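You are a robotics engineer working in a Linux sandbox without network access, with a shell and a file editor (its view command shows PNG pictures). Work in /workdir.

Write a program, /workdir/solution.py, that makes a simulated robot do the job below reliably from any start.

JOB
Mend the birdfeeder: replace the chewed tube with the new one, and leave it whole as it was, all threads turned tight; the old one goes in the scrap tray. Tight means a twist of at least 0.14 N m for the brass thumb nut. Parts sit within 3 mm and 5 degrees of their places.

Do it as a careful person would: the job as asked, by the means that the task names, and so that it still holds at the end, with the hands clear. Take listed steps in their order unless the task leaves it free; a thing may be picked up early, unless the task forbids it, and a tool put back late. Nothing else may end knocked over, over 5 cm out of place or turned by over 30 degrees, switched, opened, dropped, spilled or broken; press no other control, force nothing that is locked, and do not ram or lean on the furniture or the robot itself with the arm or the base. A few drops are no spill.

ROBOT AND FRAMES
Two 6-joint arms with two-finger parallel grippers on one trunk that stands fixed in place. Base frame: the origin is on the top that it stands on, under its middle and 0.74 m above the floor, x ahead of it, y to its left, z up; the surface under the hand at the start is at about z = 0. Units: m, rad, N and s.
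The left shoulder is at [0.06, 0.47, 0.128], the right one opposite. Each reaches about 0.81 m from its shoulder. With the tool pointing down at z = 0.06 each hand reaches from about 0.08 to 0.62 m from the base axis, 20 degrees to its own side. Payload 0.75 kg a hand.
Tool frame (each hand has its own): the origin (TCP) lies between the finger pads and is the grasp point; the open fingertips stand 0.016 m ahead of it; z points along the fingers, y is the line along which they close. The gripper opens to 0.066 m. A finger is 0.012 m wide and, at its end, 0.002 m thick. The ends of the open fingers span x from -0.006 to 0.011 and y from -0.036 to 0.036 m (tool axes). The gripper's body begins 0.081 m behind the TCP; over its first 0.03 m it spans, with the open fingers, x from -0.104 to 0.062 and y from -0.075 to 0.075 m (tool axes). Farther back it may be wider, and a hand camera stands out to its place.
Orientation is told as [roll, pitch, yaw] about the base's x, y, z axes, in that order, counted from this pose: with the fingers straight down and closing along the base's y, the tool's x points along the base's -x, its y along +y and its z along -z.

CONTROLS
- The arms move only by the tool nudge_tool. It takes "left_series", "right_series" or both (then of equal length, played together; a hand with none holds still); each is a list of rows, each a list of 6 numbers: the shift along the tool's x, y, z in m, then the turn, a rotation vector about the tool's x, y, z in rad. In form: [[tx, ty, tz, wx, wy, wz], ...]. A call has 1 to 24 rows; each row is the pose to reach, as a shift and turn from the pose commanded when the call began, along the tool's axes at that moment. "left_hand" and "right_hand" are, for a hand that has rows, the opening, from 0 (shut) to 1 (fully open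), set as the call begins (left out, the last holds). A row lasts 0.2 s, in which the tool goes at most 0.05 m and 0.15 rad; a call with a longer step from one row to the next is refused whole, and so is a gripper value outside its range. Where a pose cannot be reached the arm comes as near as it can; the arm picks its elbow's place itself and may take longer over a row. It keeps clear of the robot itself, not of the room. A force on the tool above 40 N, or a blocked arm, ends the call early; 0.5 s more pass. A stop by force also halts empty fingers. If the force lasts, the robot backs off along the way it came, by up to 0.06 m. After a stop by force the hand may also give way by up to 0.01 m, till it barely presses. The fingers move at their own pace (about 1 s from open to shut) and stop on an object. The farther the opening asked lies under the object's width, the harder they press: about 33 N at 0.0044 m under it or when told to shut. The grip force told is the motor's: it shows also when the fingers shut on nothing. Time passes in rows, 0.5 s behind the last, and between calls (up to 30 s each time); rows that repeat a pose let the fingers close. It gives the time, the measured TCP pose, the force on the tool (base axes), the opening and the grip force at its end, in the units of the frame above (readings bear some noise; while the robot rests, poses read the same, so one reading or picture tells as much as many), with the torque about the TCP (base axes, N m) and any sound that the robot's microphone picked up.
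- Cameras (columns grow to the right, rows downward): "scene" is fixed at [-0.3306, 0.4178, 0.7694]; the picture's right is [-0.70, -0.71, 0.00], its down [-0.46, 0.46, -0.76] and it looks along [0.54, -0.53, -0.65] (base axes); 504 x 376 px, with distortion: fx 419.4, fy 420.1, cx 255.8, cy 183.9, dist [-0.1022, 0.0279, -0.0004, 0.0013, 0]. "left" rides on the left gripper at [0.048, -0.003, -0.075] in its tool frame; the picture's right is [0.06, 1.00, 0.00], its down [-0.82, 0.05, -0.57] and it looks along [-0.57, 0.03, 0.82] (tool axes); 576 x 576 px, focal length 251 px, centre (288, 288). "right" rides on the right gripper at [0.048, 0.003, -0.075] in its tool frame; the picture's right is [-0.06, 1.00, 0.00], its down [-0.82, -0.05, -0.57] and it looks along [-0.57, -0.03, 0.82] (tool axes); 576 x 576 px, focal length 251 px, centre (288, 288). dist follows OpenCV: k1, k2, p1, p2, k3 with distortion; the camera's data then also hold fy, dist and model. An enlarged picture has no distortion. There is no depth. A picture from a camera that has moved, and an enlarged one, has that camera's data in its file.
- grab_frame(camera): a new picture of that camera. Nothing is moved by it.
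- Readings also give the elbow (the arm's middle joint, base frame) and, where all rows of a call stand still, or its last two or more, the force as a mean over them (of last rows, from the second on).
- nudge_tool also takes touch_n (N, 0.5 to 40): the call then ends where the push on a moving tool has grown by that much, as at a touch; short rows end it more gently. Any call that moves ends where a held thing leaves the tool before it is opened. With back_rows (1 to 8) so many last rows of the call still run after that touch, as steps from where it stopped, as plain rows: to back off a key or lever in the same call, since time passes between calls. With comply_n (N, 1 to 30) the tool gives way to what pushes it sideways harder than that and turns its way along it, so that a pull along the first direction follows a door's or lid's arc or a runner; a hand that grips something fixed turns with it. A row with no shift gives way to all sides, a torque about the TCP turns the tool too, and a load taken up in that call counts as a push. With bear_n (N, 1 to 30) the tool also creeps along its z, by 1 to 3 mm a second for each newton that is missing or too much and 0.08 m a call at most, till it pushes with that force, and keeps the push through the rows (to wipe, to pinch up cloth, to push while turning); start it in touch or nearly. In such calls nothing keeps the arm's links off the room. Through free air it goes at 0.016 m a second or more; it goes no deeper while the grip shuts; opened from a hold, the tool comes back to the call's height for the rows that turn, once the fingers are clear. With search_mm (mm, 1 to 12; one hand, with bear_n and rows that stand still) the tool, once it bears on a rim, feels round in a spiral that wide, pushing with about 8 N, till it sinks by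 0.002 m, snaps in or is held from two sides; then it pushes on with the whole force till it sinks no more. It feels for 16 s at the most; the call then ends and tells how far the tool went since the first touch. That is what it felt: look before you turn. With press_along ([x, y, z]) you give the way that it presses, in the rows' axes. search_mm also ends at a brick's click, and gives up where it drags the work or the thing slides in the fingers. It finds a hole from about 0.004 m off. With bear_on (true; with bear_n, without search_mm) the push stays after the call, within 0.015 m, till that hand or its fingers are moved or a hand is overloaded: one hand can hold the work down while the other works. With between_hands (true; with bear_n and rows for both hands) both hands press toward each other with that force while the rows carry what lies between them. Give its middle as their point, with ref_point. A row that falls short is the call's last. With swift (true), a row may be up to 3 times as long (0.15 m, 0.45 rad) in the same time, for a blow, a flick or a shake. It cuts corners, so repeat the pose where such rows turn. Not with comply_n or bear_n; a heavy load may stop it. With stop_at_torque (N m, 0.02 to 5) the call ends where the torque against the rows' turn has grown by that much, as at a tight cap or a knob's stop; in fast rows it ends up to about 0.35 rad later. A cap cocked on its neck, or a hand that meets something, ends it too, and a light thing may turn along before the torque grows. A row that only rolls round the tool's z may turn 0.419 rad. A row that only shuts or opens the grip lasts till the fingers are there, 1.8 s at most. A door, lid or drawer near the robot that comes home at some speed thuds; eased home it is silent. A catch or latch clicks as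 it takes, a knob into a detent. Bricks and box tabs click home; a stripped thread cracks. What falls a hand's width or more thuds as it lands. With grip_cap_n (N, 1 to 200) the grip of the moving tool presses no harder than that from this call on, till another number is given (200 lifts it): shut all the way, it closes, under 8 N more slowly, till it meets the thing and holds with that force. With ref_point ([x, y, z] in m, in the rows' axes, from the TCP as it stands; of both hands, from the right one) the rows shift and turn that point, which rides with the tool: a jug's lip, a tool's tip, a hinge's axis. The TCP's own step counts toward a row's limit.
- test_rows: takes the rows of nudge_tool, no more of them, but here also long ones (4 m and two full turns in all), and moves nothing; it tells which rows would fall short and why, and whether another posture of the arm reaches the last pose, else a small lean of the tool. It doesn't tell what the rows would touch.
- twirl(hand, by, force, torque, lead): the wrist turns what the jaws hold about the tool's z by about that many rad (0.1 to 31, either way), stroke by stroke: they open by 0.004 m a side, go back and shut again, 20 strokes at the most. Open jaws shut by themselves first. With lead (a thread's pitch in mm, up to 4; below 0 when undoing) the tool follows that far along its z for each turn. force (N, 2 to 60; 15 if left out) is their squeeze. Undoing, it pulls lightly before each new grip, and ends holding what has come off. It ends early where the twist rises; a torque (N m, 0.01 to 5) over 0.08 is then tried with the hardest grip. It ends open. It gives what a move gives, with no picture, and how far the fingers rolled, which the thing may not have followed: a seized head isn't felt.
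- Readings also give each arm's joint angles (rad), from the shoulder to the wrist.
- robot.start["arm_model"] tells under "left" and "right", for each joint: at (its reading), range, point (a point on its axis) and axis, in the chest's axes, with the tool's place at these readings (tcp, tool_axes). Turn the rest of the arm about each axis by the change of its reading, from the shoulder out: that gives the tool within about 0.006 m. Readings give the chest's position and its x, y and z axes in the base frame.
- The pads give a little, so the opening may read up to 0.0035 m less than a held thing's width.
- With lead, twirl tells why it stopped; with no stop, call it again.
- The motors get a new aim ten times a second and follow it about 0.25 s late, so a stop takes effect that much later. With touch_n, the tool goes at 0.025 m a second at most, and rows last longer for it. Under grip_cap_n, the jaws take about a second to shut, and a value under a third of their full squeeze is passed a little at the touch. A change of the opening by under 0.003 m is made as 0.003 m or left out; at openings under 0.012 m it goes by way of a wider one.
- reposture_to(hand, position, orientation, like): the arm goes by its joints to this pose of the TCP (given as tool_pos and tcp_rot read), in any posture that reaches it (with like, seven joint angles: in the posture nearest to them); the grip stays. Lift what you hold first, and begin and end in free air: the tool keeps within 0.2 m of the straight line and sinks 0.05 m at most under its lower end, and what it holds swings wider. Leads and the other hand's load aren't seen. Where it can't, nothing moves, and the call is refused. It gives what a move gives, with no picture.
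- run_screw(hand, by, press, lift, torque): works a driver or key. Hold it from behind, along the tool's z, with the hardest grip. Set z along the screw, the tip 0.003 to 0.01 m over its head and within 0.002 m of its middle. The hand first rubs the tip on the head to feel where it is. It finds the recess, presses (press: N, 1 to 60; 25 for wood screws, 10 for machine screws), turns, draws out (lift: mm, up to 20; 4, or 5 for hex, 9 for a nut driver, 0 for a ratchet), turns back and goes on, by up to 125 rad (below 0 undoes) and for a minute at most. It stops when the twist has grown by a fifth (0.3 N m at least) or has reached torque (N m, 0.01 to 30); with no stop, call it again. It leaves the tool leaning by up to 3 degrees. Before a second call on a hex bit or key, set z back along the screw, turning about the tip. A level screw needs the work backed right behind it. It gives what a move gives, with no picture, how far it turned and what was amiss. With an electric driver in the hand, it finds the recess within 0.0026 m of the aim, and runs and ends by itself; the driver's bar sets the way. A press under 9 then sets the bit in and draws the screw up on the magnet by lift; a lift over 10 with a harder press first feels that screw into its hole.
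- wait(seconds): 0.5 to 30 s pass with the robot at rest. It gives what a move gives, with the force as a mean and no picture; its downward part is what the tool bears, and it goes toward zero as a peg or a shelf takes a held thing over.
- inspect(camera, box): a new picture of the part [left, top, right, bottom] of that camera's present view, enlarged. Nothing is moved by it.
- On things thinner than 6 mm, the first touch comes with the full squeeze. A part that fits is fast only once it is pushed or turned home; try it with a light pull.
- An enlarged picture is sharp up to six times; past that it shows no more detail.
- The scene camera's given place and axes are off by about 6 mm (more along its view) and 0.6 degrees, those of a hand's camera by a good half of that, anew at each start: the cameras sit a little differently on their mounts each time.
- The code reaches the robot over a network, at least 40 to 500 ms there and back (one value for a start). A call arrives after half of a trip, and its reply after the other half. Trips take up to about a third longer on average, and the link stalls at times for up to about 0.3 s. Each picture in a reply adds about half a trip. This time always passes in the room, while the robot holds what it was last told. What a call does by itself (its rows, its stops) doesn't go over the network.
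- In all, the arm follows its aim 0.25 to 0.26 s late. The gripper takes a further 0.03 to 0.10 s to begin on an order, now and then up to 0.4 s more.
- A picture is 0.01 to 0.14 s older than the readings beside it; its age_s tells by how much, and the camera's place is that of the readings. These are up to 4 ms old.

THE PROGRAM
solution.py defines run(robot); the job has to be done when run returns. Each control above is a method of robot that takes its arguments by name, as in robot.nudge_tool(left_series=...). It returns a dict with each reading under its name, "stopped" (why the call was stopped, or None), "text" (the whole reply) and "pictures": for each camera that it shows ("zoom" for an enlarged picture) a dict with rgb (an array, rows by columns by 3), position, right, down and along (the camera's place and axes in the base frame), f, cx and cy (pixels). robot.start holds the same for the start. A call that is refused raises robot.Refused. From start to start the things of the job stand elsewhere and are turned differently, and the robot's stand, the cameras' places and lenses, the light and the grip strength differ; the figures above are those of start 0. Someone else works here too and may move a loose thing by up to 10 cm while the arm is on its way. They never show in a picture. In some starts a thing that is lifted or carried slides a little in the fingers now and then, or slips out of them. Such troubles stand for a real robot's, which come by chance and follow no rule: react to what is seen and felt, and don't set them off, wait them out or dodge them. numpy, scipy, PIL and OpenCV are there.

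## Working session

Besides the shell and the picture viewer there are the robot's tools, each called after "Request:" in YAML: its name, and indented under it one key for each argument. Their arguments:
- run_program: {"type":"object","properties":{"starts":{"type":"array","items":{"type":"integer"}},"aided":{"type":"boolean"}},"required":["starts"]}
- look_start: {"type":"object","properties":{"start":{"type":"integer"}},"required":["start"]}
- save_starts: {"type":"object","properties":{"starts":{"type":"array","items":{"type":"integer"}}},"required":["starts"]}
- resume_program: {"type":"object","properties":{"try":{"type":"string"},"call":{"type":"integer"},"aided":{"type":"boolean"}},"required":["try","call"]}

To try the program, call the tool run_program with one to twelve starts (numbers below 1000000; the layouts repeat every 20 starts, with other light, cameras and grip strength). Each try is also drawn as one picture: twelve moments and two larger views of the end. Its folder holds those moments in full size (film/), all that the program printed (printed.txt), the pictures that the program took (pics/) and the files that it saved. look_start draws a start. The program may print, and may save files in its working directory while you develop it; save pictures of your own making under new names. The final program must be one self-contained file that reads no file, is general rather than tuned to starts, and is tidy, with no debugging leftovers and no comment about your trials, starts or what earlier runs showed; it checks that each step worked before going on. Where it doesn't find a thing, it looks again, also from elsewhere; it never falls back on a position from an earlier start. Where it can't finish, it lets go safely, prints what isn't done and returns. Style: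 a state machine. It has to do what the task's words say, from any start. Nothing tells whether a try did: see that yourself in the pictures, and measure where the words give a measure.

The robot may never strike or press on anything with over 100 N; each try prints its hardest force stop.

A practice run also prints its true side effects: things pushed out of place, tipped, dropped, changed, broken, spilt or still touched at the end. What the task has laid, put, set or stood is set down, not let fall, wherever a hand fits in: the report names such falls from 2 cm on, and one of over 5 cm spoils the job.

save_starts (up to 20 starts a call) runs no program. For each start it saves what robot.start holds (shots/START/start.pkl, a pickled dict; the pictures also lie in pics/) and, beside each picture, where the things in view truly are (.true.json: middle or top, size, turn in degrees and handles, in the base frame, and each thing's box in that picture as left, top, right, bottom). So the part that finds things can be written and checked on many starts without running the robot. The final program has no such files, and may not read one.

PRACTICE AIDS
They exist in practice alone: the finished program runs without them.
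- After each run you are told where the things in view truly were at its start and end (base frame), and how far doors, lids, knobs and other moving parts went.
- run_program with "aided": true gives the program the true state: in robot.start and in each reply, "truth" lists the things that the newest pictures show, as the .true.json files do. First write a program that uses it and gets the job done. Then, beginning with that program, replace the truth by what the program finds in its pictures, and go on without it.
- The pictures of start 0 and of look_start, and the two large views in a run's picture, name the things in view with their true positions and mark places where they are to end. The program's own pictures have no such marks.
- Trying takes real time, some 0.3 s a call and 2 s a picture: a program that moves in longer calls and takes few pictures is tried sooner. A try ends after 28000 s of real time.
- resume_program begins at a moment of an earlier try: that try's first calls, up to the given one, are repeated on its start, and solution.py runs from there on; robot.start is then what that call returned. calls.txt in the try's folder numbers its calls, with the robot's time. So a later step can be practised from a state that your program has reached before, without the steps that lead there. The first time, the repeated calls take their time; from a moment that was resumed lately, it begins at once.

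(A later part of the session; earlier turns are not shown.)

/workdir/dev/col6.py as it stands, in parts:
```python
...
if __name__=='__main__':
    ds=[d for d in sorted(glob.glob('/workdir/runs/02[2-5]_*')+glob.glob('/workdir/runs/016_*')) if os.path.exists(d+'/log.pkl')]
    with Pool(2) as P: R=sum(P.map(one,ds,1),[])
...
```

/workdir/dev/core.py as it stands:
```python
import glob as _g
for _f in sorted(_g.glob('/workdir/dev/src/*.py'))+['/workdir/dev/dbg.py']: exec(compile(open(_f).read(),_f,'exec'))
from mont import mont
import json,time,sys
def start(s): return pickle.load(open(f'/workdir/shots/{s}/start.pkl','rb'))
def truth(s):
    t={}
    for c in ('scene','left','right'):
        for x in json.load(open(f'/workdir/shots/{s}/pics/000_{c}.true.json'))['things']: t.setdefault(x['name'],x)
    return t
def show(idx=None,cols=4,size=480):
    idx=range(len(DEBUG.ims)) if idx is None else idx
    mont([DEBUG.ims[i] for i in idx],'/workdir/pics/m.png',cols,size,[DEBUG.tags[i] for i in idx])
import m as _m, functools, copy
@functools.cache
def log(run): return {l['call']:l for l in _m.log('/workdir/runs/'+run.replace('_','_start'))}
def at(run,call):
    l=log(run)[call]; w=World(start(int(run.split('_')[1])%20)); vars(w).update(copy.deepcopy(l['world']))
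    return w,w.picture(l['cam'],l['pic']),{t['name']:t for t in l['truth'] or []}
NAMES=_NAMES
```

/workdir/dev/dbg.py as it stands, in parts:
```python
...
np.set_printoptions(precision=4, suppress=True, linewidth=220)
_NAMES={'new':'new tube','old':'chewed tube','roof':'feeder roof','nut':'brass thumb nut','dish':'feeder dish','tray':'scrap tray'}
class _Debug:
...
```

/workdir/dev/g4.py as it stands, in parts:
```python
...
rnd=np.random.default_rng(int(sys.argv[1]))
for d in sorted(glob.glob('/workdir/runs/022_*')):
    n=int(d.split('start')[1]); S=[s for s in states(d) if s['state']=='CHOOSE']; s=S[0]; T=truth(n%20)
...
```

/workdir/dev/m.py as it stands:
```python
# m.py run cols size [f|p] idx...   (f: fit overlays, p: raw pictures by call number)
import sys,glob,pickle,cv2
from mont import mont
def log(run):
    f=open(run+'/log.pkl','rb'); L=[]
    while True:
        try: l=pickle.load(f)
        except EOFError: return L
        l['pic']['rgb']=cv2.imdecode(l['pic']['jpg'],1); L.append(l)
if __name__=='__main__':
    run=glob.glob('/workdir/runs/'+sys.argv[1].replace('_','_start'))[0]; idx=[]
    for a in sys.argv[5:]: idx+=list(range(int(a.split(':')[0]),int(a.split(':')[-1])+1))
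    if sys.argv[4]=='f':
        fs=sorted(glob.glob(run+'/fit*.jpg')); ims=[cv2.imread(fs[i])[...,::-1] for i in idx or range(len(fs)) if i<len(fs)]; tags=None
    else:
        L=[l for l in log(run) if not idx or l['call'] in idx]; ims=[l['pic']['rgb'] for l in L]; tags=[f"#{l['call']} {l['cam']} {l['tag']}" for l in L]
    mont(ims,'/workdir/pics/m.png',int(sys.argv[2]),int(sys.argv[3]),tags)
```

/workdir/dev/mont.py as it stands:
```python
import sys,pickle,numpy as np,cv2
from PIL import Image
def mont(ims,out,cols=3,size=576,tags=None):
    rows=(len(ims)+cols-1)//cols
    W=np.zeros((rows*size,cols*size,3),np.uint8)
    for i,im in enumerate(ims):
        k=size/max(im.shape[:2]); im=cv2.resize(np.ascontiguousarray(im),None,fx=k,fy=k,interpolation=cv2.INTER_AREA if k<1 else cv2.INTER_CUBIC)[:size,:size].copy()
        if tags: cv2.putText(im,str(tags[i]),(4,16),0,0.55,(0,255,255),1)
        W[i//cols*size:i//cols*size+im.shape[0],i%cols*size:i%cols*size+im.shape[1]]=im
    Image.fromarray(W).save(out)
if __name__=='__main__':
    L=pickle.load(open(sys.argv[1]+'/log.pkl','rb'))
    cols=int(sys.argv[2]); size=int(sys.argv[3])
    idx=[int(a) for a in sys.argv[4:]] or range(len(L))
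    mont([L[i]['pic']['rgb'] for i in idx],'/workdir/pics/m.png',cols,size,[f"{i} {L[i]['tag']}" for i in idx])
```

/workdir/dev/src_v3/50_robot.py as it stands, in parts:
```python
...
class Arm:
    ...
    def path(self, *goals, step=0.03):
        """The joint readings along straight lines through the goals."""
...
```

View /workdir/runs/028_start4050/film.png

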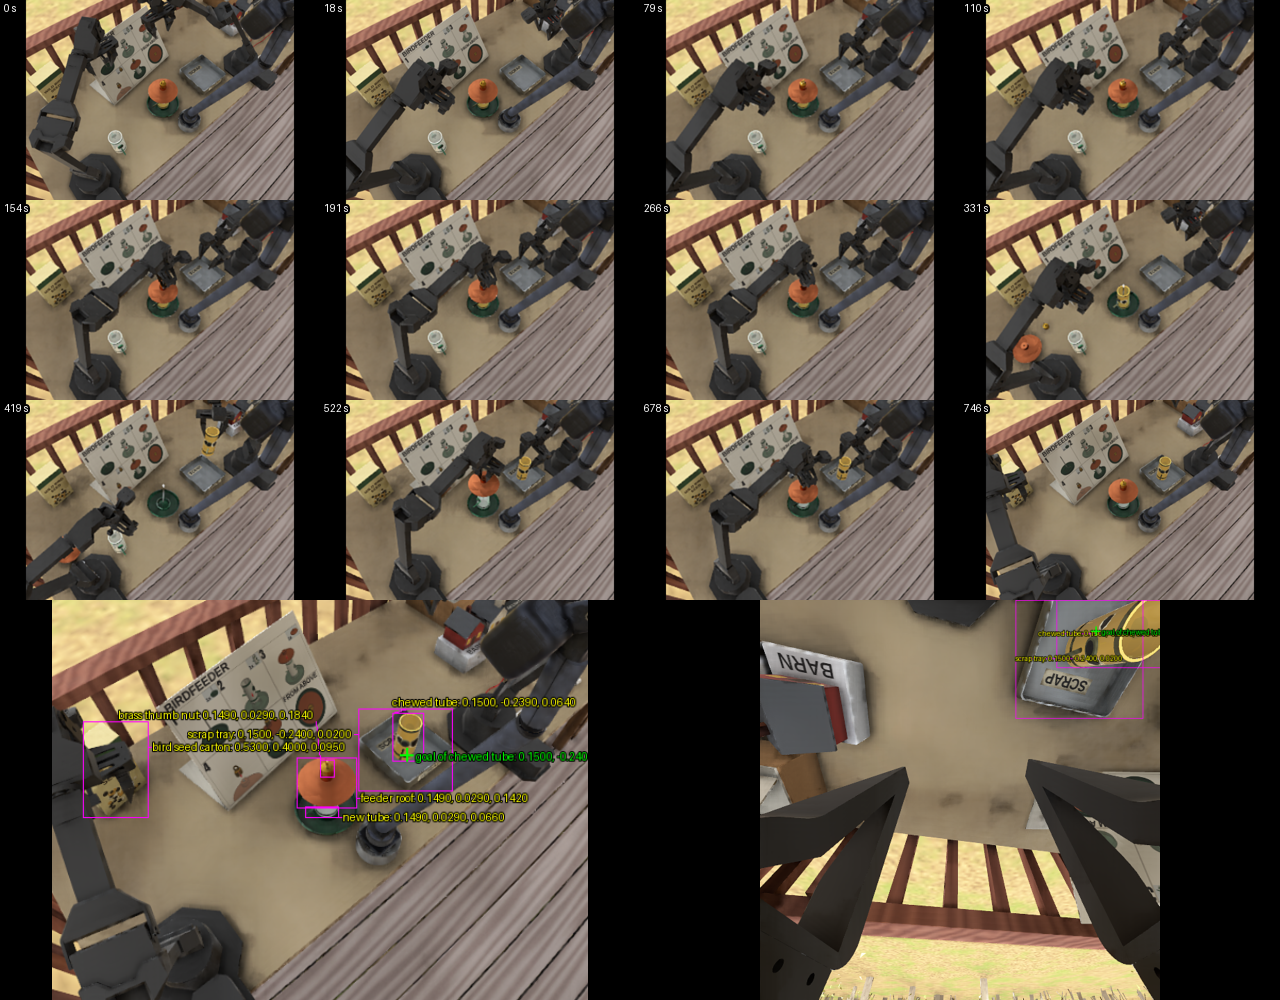

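View /workdir/runs/028_start4959/film.png

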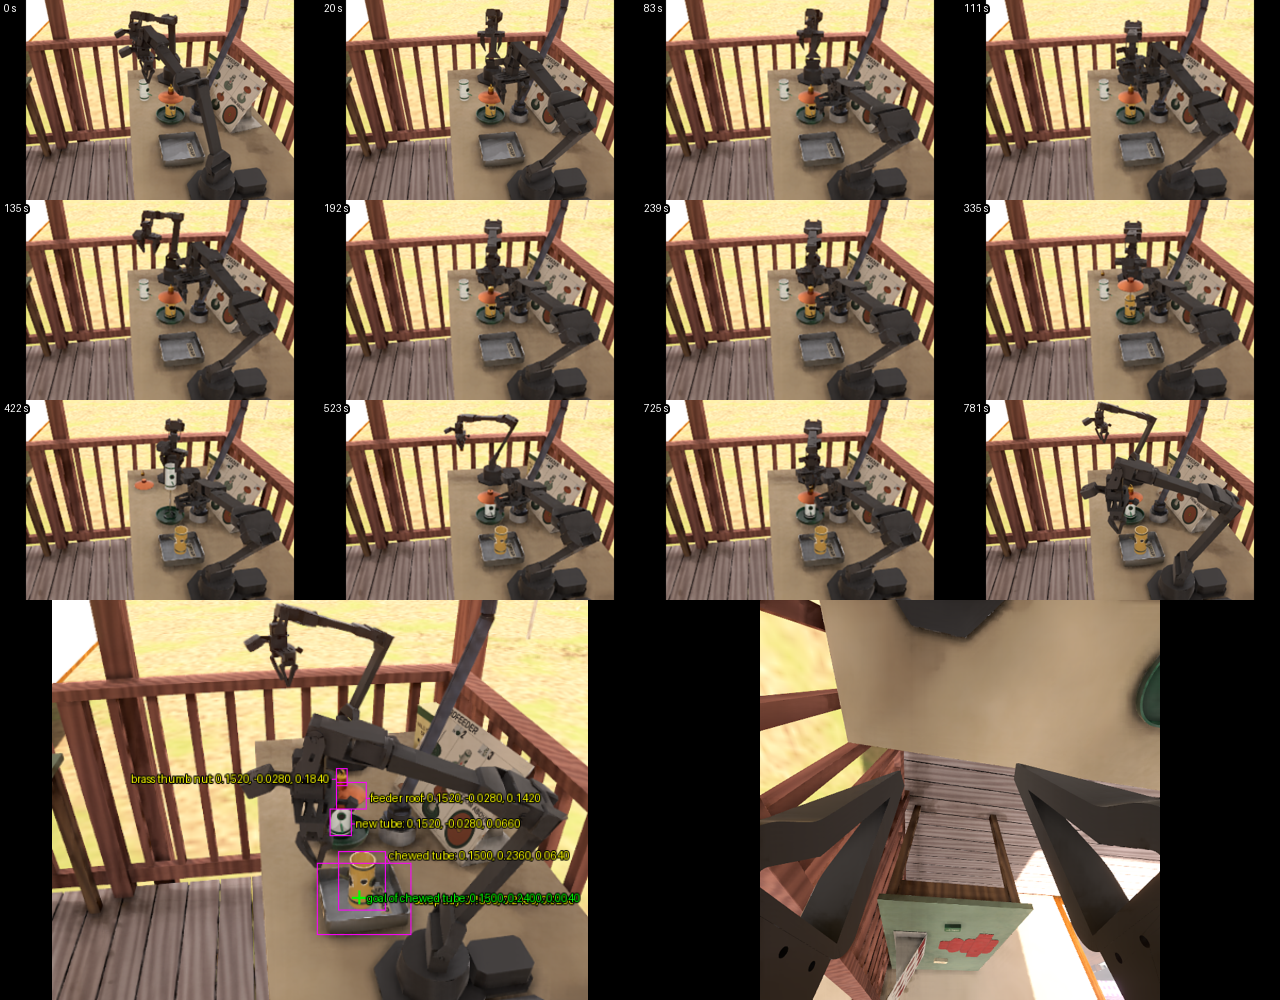

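```bash
cd /workdir/dev; sed -n 300,524p src/59_job.py | grep -v DEBUG; cmp ../solution.py ../runs/028_start4959/solution.py && echo same; head -12 ../solution.py; grep -n "open(\|pickle\|truth" ../solution.py
```

```text
        return State.GRASP

    def grasp(self):
        """Bring the fingers round the part and see that they close to its width."""
        world, arm, thing = self.world, self.arm, self.thing
        arm.settle(raised(world.pose(thing) @ self.hold, 0.036), 0.002)
        arm.move(world.pose(thing) @ self.hold, step=0.006)
        self.watch()
        arm.settle(world.pose(thing) @ self.hold, 0.0025 if thing in TUBES else 0.0012)
        if thing == "old" and self.perch_yaw is None:
            self.perch_yaw = heading(world.pose("old")[:, 0])
        self.close_fingers()
        return State.LIFT

    def unscrew(self):
        """Undo the nut by half turns, bearing on it so that the feeder stays put, till it has stopped rising."""
        self.tight, spare = False, 3
        for _ in range(24):
            self.grip_nut(-1)
            risen = self.seat_error("nut")[1]
            slow = 0.5 * (risen < 0.0007)
            self.press(0.009 if slow else 0.003)
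            if slow:
                self.arm.roll(-slow, 0.1)
            self.arm.roll(slow - np.pi)
            self.arm.ease()
            spare -= risen > THREAD_LENGTH - 0.0008
            if not spare:
                return State.LIFT
        raise Trouble("the thumb nut does not come undone")

    def lift(self):
        """Draw the part straight up and see that it came, and that the rest of the feeder did not."""
        world, arm, thing, start = self.world, self.arm, self.thing, self.arm.pose
        self.placed.discard(thing)
        world.put(thing, world.pose(thing), spread(1.5, 1, 2, 2 * (thing in TUBES)), arm.hand)
        arm.move(aloft(thing, start), step=0.012)
        try:
            self.watch()
        except Missing as missing:
            if missing.thing == "dish":
                arm.move(start, step=0.006)
                self.let_go("dish")
            raise
        return State.CARRY

    def carry(self):
        """Bring the part over its goal, and see that both are as they should be."""
        world, arm, thing = self.world, self.arm, self.thing
        roll = self.mid_roll() - np.pi / 2 if (thing, self.target) == ("nut", "dish") else 0
        grasp = inv(world.pose(thing)) @ arm.pose
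        _, goal = self.planner.placing(arm, thing, grasp, self.goals(self.attitude), roll, spare=0)
        if goal is None:
            self.lost = thing
            raise Trouble(f"the {NAMES[thing]} has slid too far in the fingers")
        self.goal = inv(world.pose(self.target)) @ goal
        if self.target == "dish":
            self.stand_by(self.idle)
        over = aloft(thing, self.hand_goal(0))
        arm.travel(over, over[2, 3])
        self.watch()
        if self.target == "tray":
            world.loosen("tray", spread(3, 0, 0, 2))
            if not any(self.scout.look(camera, ["tray"], least=0.35) for camera in (arm.hand, "scene")):
                raise Missing("tray")
        return State.SEAT if self.target == "dish" else State.LOWER

    def lower(self):
        """Set the part on the table or into the tray, and feel that it got there."""
        self.arm.move(self.hand_goal(0.02), step=0.015)
        self.watch()
        self.arm.move(self.hand_goal(-0.004), step=0.004, bear=True)
        short = (self.arm.pose - self.hand_goal(0))[2, 3]
        if short > 0.008:
            raise Trouble(f"something is in the way of the {NAMES[self.thing]}")
        return State.RELEASE

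    def seat(self):
        """Line the part up with the rod, slide it down and see that it went all the way."""
        world, arm, thing, part = self.world, self.arm, self.thing, PARTS[self.thing]
        hover = part.entry - part.seat + 0.004
        if thing == "new":
            world.find_perches([self.scout.close_up(hand, thing, world.pose(thing)) for hand in HANDS], thing)
            arm.move(self.hand_goal(hover + 0.015), step=0.02)
            self.watch()
        for _ in range(3):
            if not arm.settle(self.hand_goal(hover), part.tolerance, (inv(arm.pose) @ world.pose(thing))[:3, 3]):
                break
            self.watch()
        rest = THREAD_LENGTH * (thing == "nut")
        arm.move(self.hand_goal(rest - 0.003), step=0.002 if thing == "nut" else 0.004, bear=True)
        self.watch()
        aside, above = self.seat_error(thing)
        if aside > 0.0028 or above > rest + (0.001 if thing == "nut" else 0.002):
            raise Trouble(f"the {NAMES[thing]} did not go into its place")
        if thing == "nut":
            # A third of a turn, where the wrist allows it, starts the nut on its thread before it is let go.
            nut, grasp = raised(world.pose("nut"), -0.003), inv(world.pose("nut")) @ arm.pose
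            sweep = [nut @ inv(spin) @ grasp for spin in YAWS[:9]]
            arm.move(*itertools.takewhile(arm.reaches, sweep), bear=True)
        return State.RELEASE

    def release(self):
        """Let go, rise and see that the part stays."""
        self.let_go(self.target)
        self.watch()
        if self.target:
            self.placed.add(self.thing)
        elif lying(self.attitude):
            self.laid_down.add(self.thing)
        return State.CHOOSE

    def screw_on(self):
        """Run the nut down by half turns till it meets the roof. If it will not, it has to be set on anew."""
        for stroke in range(16):
            self.grip_nut(1)
            above = self.seat_error("nut")[1]
            if stroke > 4 and above > THREAD_LENGTH - 0.001:
                break
            near = above < 0.0012
            self.press(0.007 if near else 0.003)
            met = self.arm.roll(np.pi, 0.135 if near else 0.3, stop_at_torque=0.08)
            self.arm.ease()
            if met and near:
                return State.TIGHTEN
        self.placed.discard("nut")
        raise Trouble("the thumb nut does not run down its thread")

    def tighten(self):
        """Turn the nut on in small steps till two readings in a row are well above the 0.14 N m asked for.

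        The hand keeps bearing down, so that the feeder does not turn along. The fingers may slip on the nut
        before the first mark is reached, so each new grip asks for a little less.
        """
        for enough in np.linspace(0.24, 0.195, 4):
            self.grip_nut(1)
            self.press(0.0045)
            twists = [0.0]
            while len(twists) <= 8 and not self.tight:
                self.arm.roll(0.06, sink=0.001 * (self.arm.push < 7))
                twists.append(self.arm.torque)
                self.tight = min(twists[-2:]) > enough
            self.arm.ease()
            self.world.loosen("dish", spread(3, 0))
            if self.tight:
                print(f"The thumb nut took a twist of {min(twists[-2:]):.2f} N m.")
                self.let_go("dish")
                return State.INSPECT
        raise Trouble("the thumb nut does not get tight")

    def inspect(self):
        """See that the chewed tube is in the tray and, from both sides, that the feeder is whole."""
        world, scout = self.world, self.scout
        for arm in self.rig.arms.values():
            self.stand_by(arm)
        world.loosen("dish", spread(2, 0))
        for thing in world.held_by("dish"):
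            world.loosen(thing, spread(0.5, 0.5, 0.5))
        seen = {thing for hand in HANDS for thing in scout.look(hand, self.feeder(), least=0.35)}
        for thing in ("new", "roof", "nut"):
            aside, above = self.seat_error(thing)
            if thing not in seen:
                raise Missing(thing if seen else "dish")
            if aside > 0.004 or above > 0.003:
                self.placed.discard(thing)
                raise Trouble(f"the {NAMES[thing]} does not sit right")
        if "old" in self.placed:
            scout.go_to(LOOKOUTS[0], [self.scrapper])
            world.loosen("old", spread(3, 0))
            if not (any(scout.look(camera, ["old"], least=0.35) for camera in (self.scrapper.hand, "scene"))
                    and self.scrapped()):
                raise Missing("old")
        return State.WITHDRAW

    def recover(self):
        """Back off from a step that went wrong. A search needs empty hands."""
        arm = self.arm
        if self.holding():
            arm.move(aloft(self.thing, arm.pose), step=0.012)
            if not self.lost:
                return State.CARRY
            self.put_aside()
        elif self.world.holder[self.thing] in HANDS:
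            self.lost = self.thing
            self.world.put(self.thing, upright(arm.pose[:2, 3]), spread(0, 0))
        arm.grip(max(arm.gap + 0.01, PARTS[self.thing].opening))
        arm.move(arm.risen(CRUISE), step=0.015)
        return State.SEARCH if self.lost else State.CHOOSE

    def search(self):
        """Find what was lost. A part that fell is set down anew, even if it fell into its place."""
        world, thing = self.world, self.lost
        self.placed.discard(thing)
        self.laid_down.discard(thing)
        try:
            self.scout.find(thing)
        except NotFound as trouble:
            print(f"SEARCH: {trouble}")
            return self.do_without(thing)
        if thing in PARTS and self.seat_error(thing)[0] < 0.026 and not lying(world.pose(thing)):
            world.put(thing, world.pose(thing), spread(2, 2, 2, 5 * (thing in TUBES)), "dish")
        return State.CHOOSE

    def give_up(self):
        """Leave nothing in the hands."""
        if self.holding():
            self.put_aside()
        for arm in self.rig.arms.values():
            arm.grip(WIDE_OPEN)
        return State.WITHDRAW

    def withdraw(self):
        self.scout.go_to(LOOKOUTS[1], [arm for arm in self.rig.arms.values() if not self.world.held_by(arm.hand)])
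        return State.END


def run(robot):
    Job(robot).run()
same
"""Mend the birdfeeder: swap its chewed tube for the new one.

The thumb nut is undone and parked with the roof, the chewed tube goes into the scrap tray, the new tube is
seated with its perches where the old ones were, the roof goes back on and the nut is screwed down tight.

Everything is found in the pictures, by fitting models of the things' edges. The same fits correct the
readings of the arms and the places of the cameras. The job itself is the state machine in the class Job.
"""

import collections
import copy
import enum
```

```bash
cd /workdir/dev; cat > y1.py <<'E'
from core import *
import glob,os
for d in sorted(glob.glob('/workdir/runs/016_*')+glob.glob('/workdir/runs/022_*')+glob.glob('/workdir/runs/025_*')):
    run=os.path.basename(d).replace('_start','_'); L=log(run); o={}
    for c,l in L.items():
        T={t['name']:t for t in l['truth'] or []}
        n,di=T.get('new tube'),T.get('feeder dish')
        if n and di and norm(np.subtract(n['centre'],di['centre'])[:2])<.004 and n['centre'][2]<.068:
            v=(round((n['yaw'])%180-90),round(di['yaw']%180-90)); o.setdefault('first',v); o['last']=v
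    print(run,o,end=' | '); log.cache_clear()
E
python3 y1.py
```

```text
016_12 {'first': (1, 1), 'last': (0, -1)} | 016_13 {'first': (1, 0), 'last': (-3, -3)} | 016_14 {'first': (1, 0), 'last': (-3, -4)} | 016_15 {} | 016_16 {'first': (1, 0), 'last': (-3, -4)} | 016_17 {'first': (0, 0), 'last': (-2, -2)} | 016_18 {'first': (1, 1), 'last': (-1, -1)} | 016_23 {'first': (1, 2), 'last': (-2, -2)} | 016_31 {'first': (2, 2), 'last': (0, 0)} | 016_39 {'first': (1, 1), 'last': (-1, -1)} | 016_43 {'first': (2, 2), 'last': (-2, -2)} | 016_59 {'first': (1, 1), 'last': (-2, -2)} | 022_100 {'first': (2, 2), 'last': (3, 2)} | 022_101 {'first': (1, 0), 'last': (1, 0)} | 022_102 {'first': (1, 1), 'last': (-7, -8)} | 022_103 {'first': (-17, 0), 'last': (-17, 0)} | 022_104 {} | 022_106 {} | 022_108 {'first': (1, 0), 'last': (8, 7)} | 022_110 {'first': (1, 1), 'last': (-1, -1)} | 022_114 {'first': (2, 2), 'last': (-3, -3)} | 022_119 {'first': (3, 2), 'last': (2, 1)} | 025_100 {} | 025_103 {'first': (1, 1), 'last': (-3, -4)} | 025_106 {'first': (1, 0), 'last': (-2, -2)} | 025_108 {'first': (1, 1), 'last': (0, -1)} | 025_110 {'first': (2, 2), 'last': (-3, -3)} | 025_121 {'first': (1, 1), 'last': (-1, -1)} | 025_124 {'first': (0, 0), 'last': (-2, -2)} | 025_125 {'first': (2, 2), 'last': (0, 0)} | 025_127 {'first': (-2, -1), 'last': (-4, -3)} | 025_131 {'first': (-1, -1), 'last': (0, 0)} | 
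```

```bash
cd /workdir/runs; cut -c1-170 022_start103/printed.txt | head -20; grep "^==" 022_start103/notes.txt | grep " new " | cut -c1-170 | head -24; grep -c "fell into its place" 022_start103/solution.py
```

```text
DROP None 0.17 nut:[212, 271, 19] y-124.0 t0
CARRY: left the tool
DROP tray 0.56 old:[150, -120, 60] y-116.0 t0
CARRY: left the tool
   twists [0.25, 0.3, 0.39]
The feeder is mended.
== REACH new >dish c326 t826 est [253.9 224.2  60. ] y-34 t0.1 dish [150.2  29.8] new:[258, 231, 60] y129.0 t0 dish:[149, 30, 86] y-90.0 t0
== GRASP new >dish c330 t833 est [259.9 230.6  60. ] y-31 t0.2 dish [150.2  29.8] new:[258, 231, 60] y129.0 t0 dish:[149, 30, 86] y-90.0 t0
== LIFT new >dish c334 t841 est [259.7 230.9  60. ] y-31 t0.1 dish [150.2  29.8] new:[258, 232, 60] y129.0 t0 dish:[149, 30, 86] y-90.0 t0
== CARRY new >dish c336 t845 est [259.2 231.5 247.9] y-32 t0.5 dish [150.2  29.8] new:[257, 232, 248] y129.0 t0 dish:[149, 30, 86] y-90.0 t0
== SEAT new >dish c340 t853 est [150.8  29.5 245.8] y-90 t0.1 dish [150.4  29.8] new:[149, 30, 246] y72.0 t0 dish:[149, 30, 86] y-90.0 t0
== RELEASE new >dish c350 t866 est [150.1  30.5  66.1] y-91 t0.0 dish [150.2  30.2] new:[149, 31, 66] y73.0 t0 dish:[149, 30, 86] y-90.0 t0
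== CHOOSE new >dish c355 t871 est [150.2  30.5  66. ] y-98 t0.1 dish [150.4  30.1] new:[149, 31, 66] y73.0 t0 dish:[149, 30, 86] y-90.0 t0
0
```

Request:
run_program:
  starts: [5060,5161,5262,5363,5464,5565,5666,5767,5868,5969]

```text
start 5060: the program ran to its end; ended at 866 s after 491 calls; force stops 0; side effects: none; picture: runs/029_start5060/film.png
truly, at the start (base frame, m): new tube middle [0.173, 0.26, 0.06], turned -116.0 degrees; feeder roof middle [0.15, 0.03, 0.142], turned -90.0 degrees; brass thumb nut middle [0.15, 0.03, 0.184], turned -90.0 degrees; chewed tube middle [0.15, 0.03, 0.066], turned -90.0 degrees; scrap top [0.15, -0.24, 0.004], turned -90.0 degrees; feeder leaflet middle [0.462, -0.042, 0.133], turned -73.0 degrees; feeder dish middle [0.15, 0.03, 0.086], turned -90.0 degrees; scrap tray middle [0.15, -0.24, 0.02], turned -90.0 degrees; bird seed carton middle [0.53, 0.4, 0.095], turned -78.0 degrees
truly, at the end (base frame, m): new tube middle [0.154, 0.023, 0.066], turned -93.0 degrees; feeder roof middle [0.154, 0.024, 0.142], turned -101.0 degrees; brass thumb nut middle [0.154, 0.024, 0.184], turned -108.0 degrees; chewed tube middle [0.15, -0.237, 0.064], turned -120.0 degrees; scrap top [0.15, -0.24, 0.004], turned -90.0 degrees; bird seed carton middle [0.53, 0.4, 0.095], turned -78.0 degrees; scrap tray middle [0.15, -0.24, 0.02], turned -90.0 degrees
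LIFT: the left hand was stopped: stopped in row 8 (left hand): the held thing left the tool; the commanded pose is now the measured one
LIFT: the left hand was stopped: stopped in row 10 (left hand): the held thing left the tool; the commanded pose is now the measured one
LIFT: the left hand was stopped: stopped in row 7 (left hand): the held thing left the tool; the commanded pose is now the measured one
REACH: the thumb nut is not where it was
The thumb nut took a twist of 0.33 N m.
The feeder is mended.

start 5161: the program ran to its end; ended at 677 s after 406 calls; force stops 0; side effects: none; picture: runs/029_start5161/film.png
truly, at the start (base frame, m): new tube middle [0.239, 0.269, 0.06], turned 43.0 degrees; feeder roof middle [0.15, 0.08, 0.142], turned -90.0 degrees; brass thumb nut middle [0.15, 0.08, 0.184], turned -90.0 degrees; chewed tube middle [0.15, 0.08, 0.066], turned -90.0 degrees; scrap top [0.15, -0.19, 0.004], turned -90.0 degrees; bird seed carton middle [0.53, 0.45, 0.095], turned -78.0 degrees; feeder leaflet middle [0.441, 0.068, 0.133], turned -94.0 degrees; feeder dish middle [0.15, 0.08, 0.086], turned -90.0 degrees; scrap tray middle [0.15, -0.19, 0.02], turned -90.0 degrees
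truly, at the end (base frame, m): new tube middle [0.156, 0.075, 0.066], turned 87.0 degrees; feeder roof middle [0.155, 0.076, 0.142], turned -100.0 degrees; brass thumb nut middle [0.155, 0.075, 0.184], turned 148.0 degrees; chewed tube middle [0.15, -0.187, 0.064], turned -119.0 degrees; scrap top [0.15, -0.19, 0.004], turned -90.0 degrees; bird seed carton middle [0.53, 0.45, 0.095], turned -78.0 degrees; scrap tray middle [0.15, -0.19, 0.02], turned -90.0 degrees
The thumb nut took a twist of 0.31 N m.
The feeder is mended.

start 5262: the program ran to its end; ended at 662 s after 397 calls; force stops 0; side effects: none; picture: runs/029_start5262/film.png
truly, at the start (base frame, m): new tube middle [0.132, 0.183, 0.06], turned -172.0 degrees; feeder roof middle [0.15, 0.03, 0.142], turned -90.0 degrees; brass thumb nut middle [0.15, 0.03, 0.184], turned -90.0 degrees; chewed tube middle [0.15, 0.03, 0.066], turned -90.0 degrees; scrap top [0.15, -0.24, 0.004], turned -90.0 degrees; feeder leaflet middle [0.469, 0.068, 0.133], turned -81.0 degrees; feeder dish middle [0.15, 0.03, 0.086], turned -90.0 degrees; scrap tray middle [0.15, -0.24, 0.02], turned -90.0 degrees; bird seed carton middle [0.53, 0.4, 0.095], turned -78.0 degrees
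truly, at the end (base frame, m): new tube middle [0.156, 0.02, 0.066], turned -98.0 degrees; feeder roof middle [0.155, 0.02, 0.142], turned -106.0 degrees; brass thumb nut middle [0.156, 0.02, 0.184], turned 129.0 degrees; chewed tube middle [0.151, -0.237, 0.064], turned -136.0 degrees; scrap top [0.15, -0.24, 0.004], turned -90.0 degrees; bird seed carton middle [0.53, 0.4, 0.095], turned -78.0 degrees; scrap tray middle [0.15, -0.24, 0.02], turned -90.0 degrees
The thumb nut took a twist of 0.27 N m.
The feeder is mended.

start 5363: the program ran to its end; ended at 1005 s after 530 calls; force stops 0; side effects: bf dish was pushed out of place; picture: runs/029_start5363/film.png
truly, at the start (base frame, m): new tube middle [0.252, 0.225, 0.06], turned 147.0 degrees; feeder roof middle [0.15, 0.03, 0.142], turned -90.0 degrees; brass thumb nut middle [0.15, 0.03, 0.184], turned -90.0 degrees; chewed tube middle [0.15, 0.03, 0.066], turned -90.0 degrees; scrap top [0.15, -0.24, 0.004], turned -90.0 degrees; feeder leaflet middle [0.454, -0.069, 0.133], turned -87.0 degrees; feeder dish middle [0.15, 0.03, 0.086], turned -90.0 degrees; scrap tray middle [0.15, -0.24, 0.02], turned -90.0 degrees; bird seed carton middle [0.53, 0.4, 0.095], turned -78.0 degrees
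truly, at the end (base frame, m): new tube middle [0.066, 0.104, 0.066], turned -89.0 degrees; feeder roof middle [0.067, 0.104, 0.142], turned 36.0 degrees; brass thumb nut middle [0.067, 0.104, 0.184], turned 122.0 degrees; chewed tube middle [0.15, -0.238, 0.064], turned -136.0 degrees; scrap top [0.15, -0.24, 0.004], turned -90.0 degrees; bird seed carton middle [0.53, 0.4, 0.095], turned -78.0 degrees; scrap tray middle [0.15, -0.24, 0.02], turned -90.0 degrees
SEAT: the new tube is not where it was
LIFT: the left hand was stopped: stopped in row 6 (left hand): the held thing left the tool; the commanded pose is now the measured one
SEAT: the thumb nut did not go into its place
The thumb nut took a twist of 0.25 N m.
INSPECT: the left hand was stopped: stopped in row 5 (left hand): the arm was blocked (upper arm on something outside); the commanded pose is now the measured one
INSPECT: the left hand was stopped: stopped in row 13 (left hand): the arm was blocked (upper arm on something outside); the commanded pose is now the measured one
INSPECT: the left hand was stopped: stopped in row 11 (left hand): the arm was blocked; the commanded pose is now the measured one
The feeder is mended.

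start 5464: the program ran to its end; ended at 726 s after 402 calls; force stops 0; side effects: none; picture: runs/029_start5464/film.png
truly, at the start (base frame, m): new tube middle [0.107, -0.271, 0.06], turned 69.0 degrees; feeder roof middle [0.15, -0.03, 0.142], turned 90.0 degrees; brass thumb nut middle [0.15, -0.03, 0.184], turned 90.0 degrees; chewed tube middle [0.15, -0.03, 0.066], turned 90.0 degrees; scrap top [0.15, 0.24, 0.004], turned 90.0 degrees; feeder dish middle [0.15, -0.03, 0.086], turned 90.0 degrees; scrap tray middle [0.15, 0.24, 0.02], turned 90.0 degrees
truly, at the end (base frame, m): new tube middle [0.152, -0.027, 0.066], turned 90.0 degrees; feeder roof middle [0.151, -0.028, 0.142], turned 96.0 degrees; brass thumb nut middle [0.152, -0.028, 0.184], turned -54.0 degrees; chewed tube middle [0.153, 0.238, 0.064], turned 135.0 degrees; scrap top [0.15, 0.24, 0.004], turned 90.0 degrees; scrap tray middle [0.15, 0.24, 0.02], turned 90.0 degrees
The thumb nut took a twist of 0.32 N m.
The feeder is mended.

start 5565: the program ran to its end; ended at 791 s after 450 calls; force stops 0; side effects: none; picture: runs/029_start5565/film.png
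truly, at the start (base frame, m): new tube middle [0.212, 0.237, 0.06], turned 24.0 degrees; feeder roof middle [0.15, 0.03, 0.142], turned -90.0 degrees; brass thumb nut middle [0.15, 0.03, 0.184], turned -90.0 degrees; chewed tube middle [0.15, 0.03, 0.066], turned -90.0 degrees; scrap top [0.15, -0.24, 0.004], turned -90.0 degrees; feeder leaflet middle [0.464, -0.065, 0.133], turned -78.0 degrees; feeder dish middle [0.15, 0.03, 0.086], turned -90.0 degrees; scrap tray middle [0.15, -0.24, 0.02], turned -90.0 degrees; bird seed carton middle [0.53, 0.4, 0.095], turned -78.0 degrees
truly, at the end (base frame, m): new tube middle [0.151, 0.024, 0.066], turned 81.0 degrees; feeder roof middle [0.151, 0.023, 0.142], turned -90.0 degrees; brass thumb nut middle [0.151, 0.024, 0.184], turned 145.0 degrees; chewed tube middle [0.153, -0.239, 0.064], turned -105.0 degrees; scrap top [0.15, -0.24, 0.004], turned -90.0 degrees; bird seed carton middle [0.53, 0.4, 0.095], turned -78.0 degrees; scrap tray middle [0.15, -0.24, 0.02], turned -90.0 degrees
LIFT: the right hand was stopped: stopped in row 6 (right hand): the held thing left the tool; the commanded pose is now the measured one
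RECOVER: the right hand was stopped: stopped in row 7 (right hand): the held thing left the tool; the commanded pose is now the measured one
LIFT: the left hand was stopped: stopped in row 6 (left hand): the held thing left the tool; the commanded pose is now the measured one
The thumb nut took a twist of 0.28 N m.
The feeder is mended.

start 5666: the program ran to its end; ended at 810 s after 398 calls; force stops 0; side effects: none; picture: runs/029_start5666/film.png
truly, at the start (base frame, m): new tube middle [0.209, 0.198, 0.06], turned -42.0 degrees; feeder roof middle [0.15, 0.03, 0.142], turned -90.0 degrees; brass thumb nut middle [0.15, 0.03, 0.184], turned -90.0 degrees; chewed tube middle [0.15, 0.03, 0.066], turned -90.0 degrees; scrap top [0.15, -0.24, 0.004], turned -90.0 degrees; feeder leaflet middle [0.45, -0.056, 0.133], turned -74.0 degrees; feeder dish middle [0.15, 0.03, 0.086], turned -90.0 degrees; scrap tray middle [0.15, -0.24, 0.02], turned -90.0 degrees; bird seed carton middle [0.53, 0.4, 0.095], turned -78.0 degrees
truly, at the end (base frame, m): new tube middle [0.152, 0.027, 0.066], turned -90.0 degrees; feeder roof middle [0.152, 0.027, 0.142], turned -99.0 degrees; brass thumb nut middle [0.151, 0.028, 0.184], turned 150.0 degrees; chewed tube middle [0.15, -0.238, 0.064], turned -45.0 degrees; scrap top [0.15, -0.24, 0.004], turned -90.0 degrees; bird seed carton middle [0.53, 0.4, 0.095], turned -78.0 degrees; scrap tray middle [0.15, -0.24, 0.02], turned -90.0 degrees
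The thumb nut took a twist of 0.31 N m.
The feeder is mended.

start 5767: the program ran to its end; ended at 679 s after 390 calls; force stops 0; side effects: none; picture: runs/029_start5767/film.png
truly, at the start (base frame, m): new tube middle [0.217, 0.278, 0.06], turned 87.0 degrees; feeder roof middle [0.15, 0.03, 0.142], turned -90.0 degrees; brass thumb nut middle [0.15, 0.03, 0.184], turned -90.0 degrees; chewed tube middle [0.15, 0.03, 0.066], turned -90.0 degrees; scrap top [0.15, -0.24, 0.004], turned -90.0 degrees; feeder leaflet middle [0.425, 0.033, 0.133], turned -107.0 degrees; feeder dish middle [0.15, 0.03, 0.086], turned -90.0 degrees; scrap tray middle [0.15, -0.24, 0.02], turned -90.0 degrees; bird seed carton middle [0.53, 0.4, 0.095], turned -78.0 degrees
truly, at the end (base frame, m): new tube middle [0.152, 0.027, 0.066], turned 89.0 degrees; feeder roof middle [0.152, 0.028, 0.142], turned -99.0 degrees; brass thumb nut middle [0.152, 0.028, 0.184], turned 132.0 degrees; chewed tube middle [0.151, -0.236, 0.064], turned -120.0 degrees; scrap top [0.15, -0.24, 0.004], turned -90.0 degrees; bird seed carton middle [0.53, 0.4, 0.095], turned -78.0 degrees; scrap tray middle [0.15, -0.24, 0.02], turned -90.0 degrees
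The thumb nut took a twist of 0.30 N m.
The feeder is mended.

start 5868: the program ran to its end; ended at 673 s after 388 calls; force stops 0; side effects: none; picture: runs/029_start5868/film.png
truly, at the start (base frame, m): new tube middle [0.071, 0.273, 0.06], turned -56.0 degrees; feeder roof middle [0.15, 0.08, 0.142], turned -90.0 degrees; brass thumb nut middle [0.15, 0.08, 0.184], turned -90.0 degrees; chewed tube middle [0.15, 0.08, 0.066], turned -90.0 degrees; scrap top [0.15, -0.19, 0.004], turned -90.0 degrees; bird seed carton middle [0.53, 0.45, 0.095], turned -78.0 degrees; feeder leaflet middle [0.461, 0.1, 0.133], turned -104.0 degrees; scrap tray middle [0.15, -0.19, 0.02], turned -90.0 degrees
truly, at the end (base frame, m): new tube middle [0.156, 0.074, 0.066], turned 86.0 degrees; feeder roof middle [0.155, 0.074, 0.142], turned -101.0 degrees; brass thumb nut middle [0.155, 0.075, 0.184], turned -48.0 degrees; chewed tube middle [0.15, -0.185, 0.064], turned -119.0 degrees; scrap top [0.15, -0.19, 0.004], turned -90.0 degrees; bird seed carton middle [0.53, 0.45, 0.095], turned -78.0 degrees; scrap tray middle [0.15, -0.19, 0.02], turned -90.0 degrees; feeder leaflet middle [0.461, 0.1, 0.133], turned -104.0 degrees
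The thumb nut took a twist of 0.29 N m.
The feeder is mended.

start 5969: the program ran to its end; ended at 682 s after 395 calls; force stops 0; side effects: none; picture: runs/029_start5969/film.png
truly, at the start (base frame, m): new tube middle [0.08, 0.189, 0.06], turned 158.0 degrees; feeder roof middle [0.15, 0.03, 0.142], turned -90.0 degrees; brass thumb nut middle [0.15, 0.03, 0.184], turned -90.0 degrees; chewed tube middle [0.15, 0.03, 0.066], turned -90.0 degrees; scrap top [0.15, -0.24, 0.004], turned -90.0 degrees; feeder leaflet middle [0.429, 0.028, 0.133], turned -94.0 degrees; feeder dish middle [0.15, 0.03, 0.086], turned -90.0 degrees; scrap tray middle [0.15, -0.24, 0.02], turned -90.0 degrees; bird seed carton middle [0.53, 0.4, 0.095], turned -78.0 degrees
truly, at the end (base frame, m): new tube middle [0.151, 0.028, 0.066], turned 87.0 degrees; feeder roof middle [0.152, 0.028, 0.142], turned -100.0 degrees; brass thumb nut middle [0.151, 0.029, 0.184], turned 146.0 degrees; chewed tube middle [0.151, -0.237, 0.064], turned -135.0 degrees; scrap top [0.15, -0.24, 0.004], turned -90.0 degrees; bird seed carton middle [0.53, 0.4, 0.095], turned -78.0 degrees; scrap tray middle [0.15, -0.24, 0.02], turned -90.0 degrees
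The thumb nut took a twist of 0.28 N m.
The feeder is mended.
```

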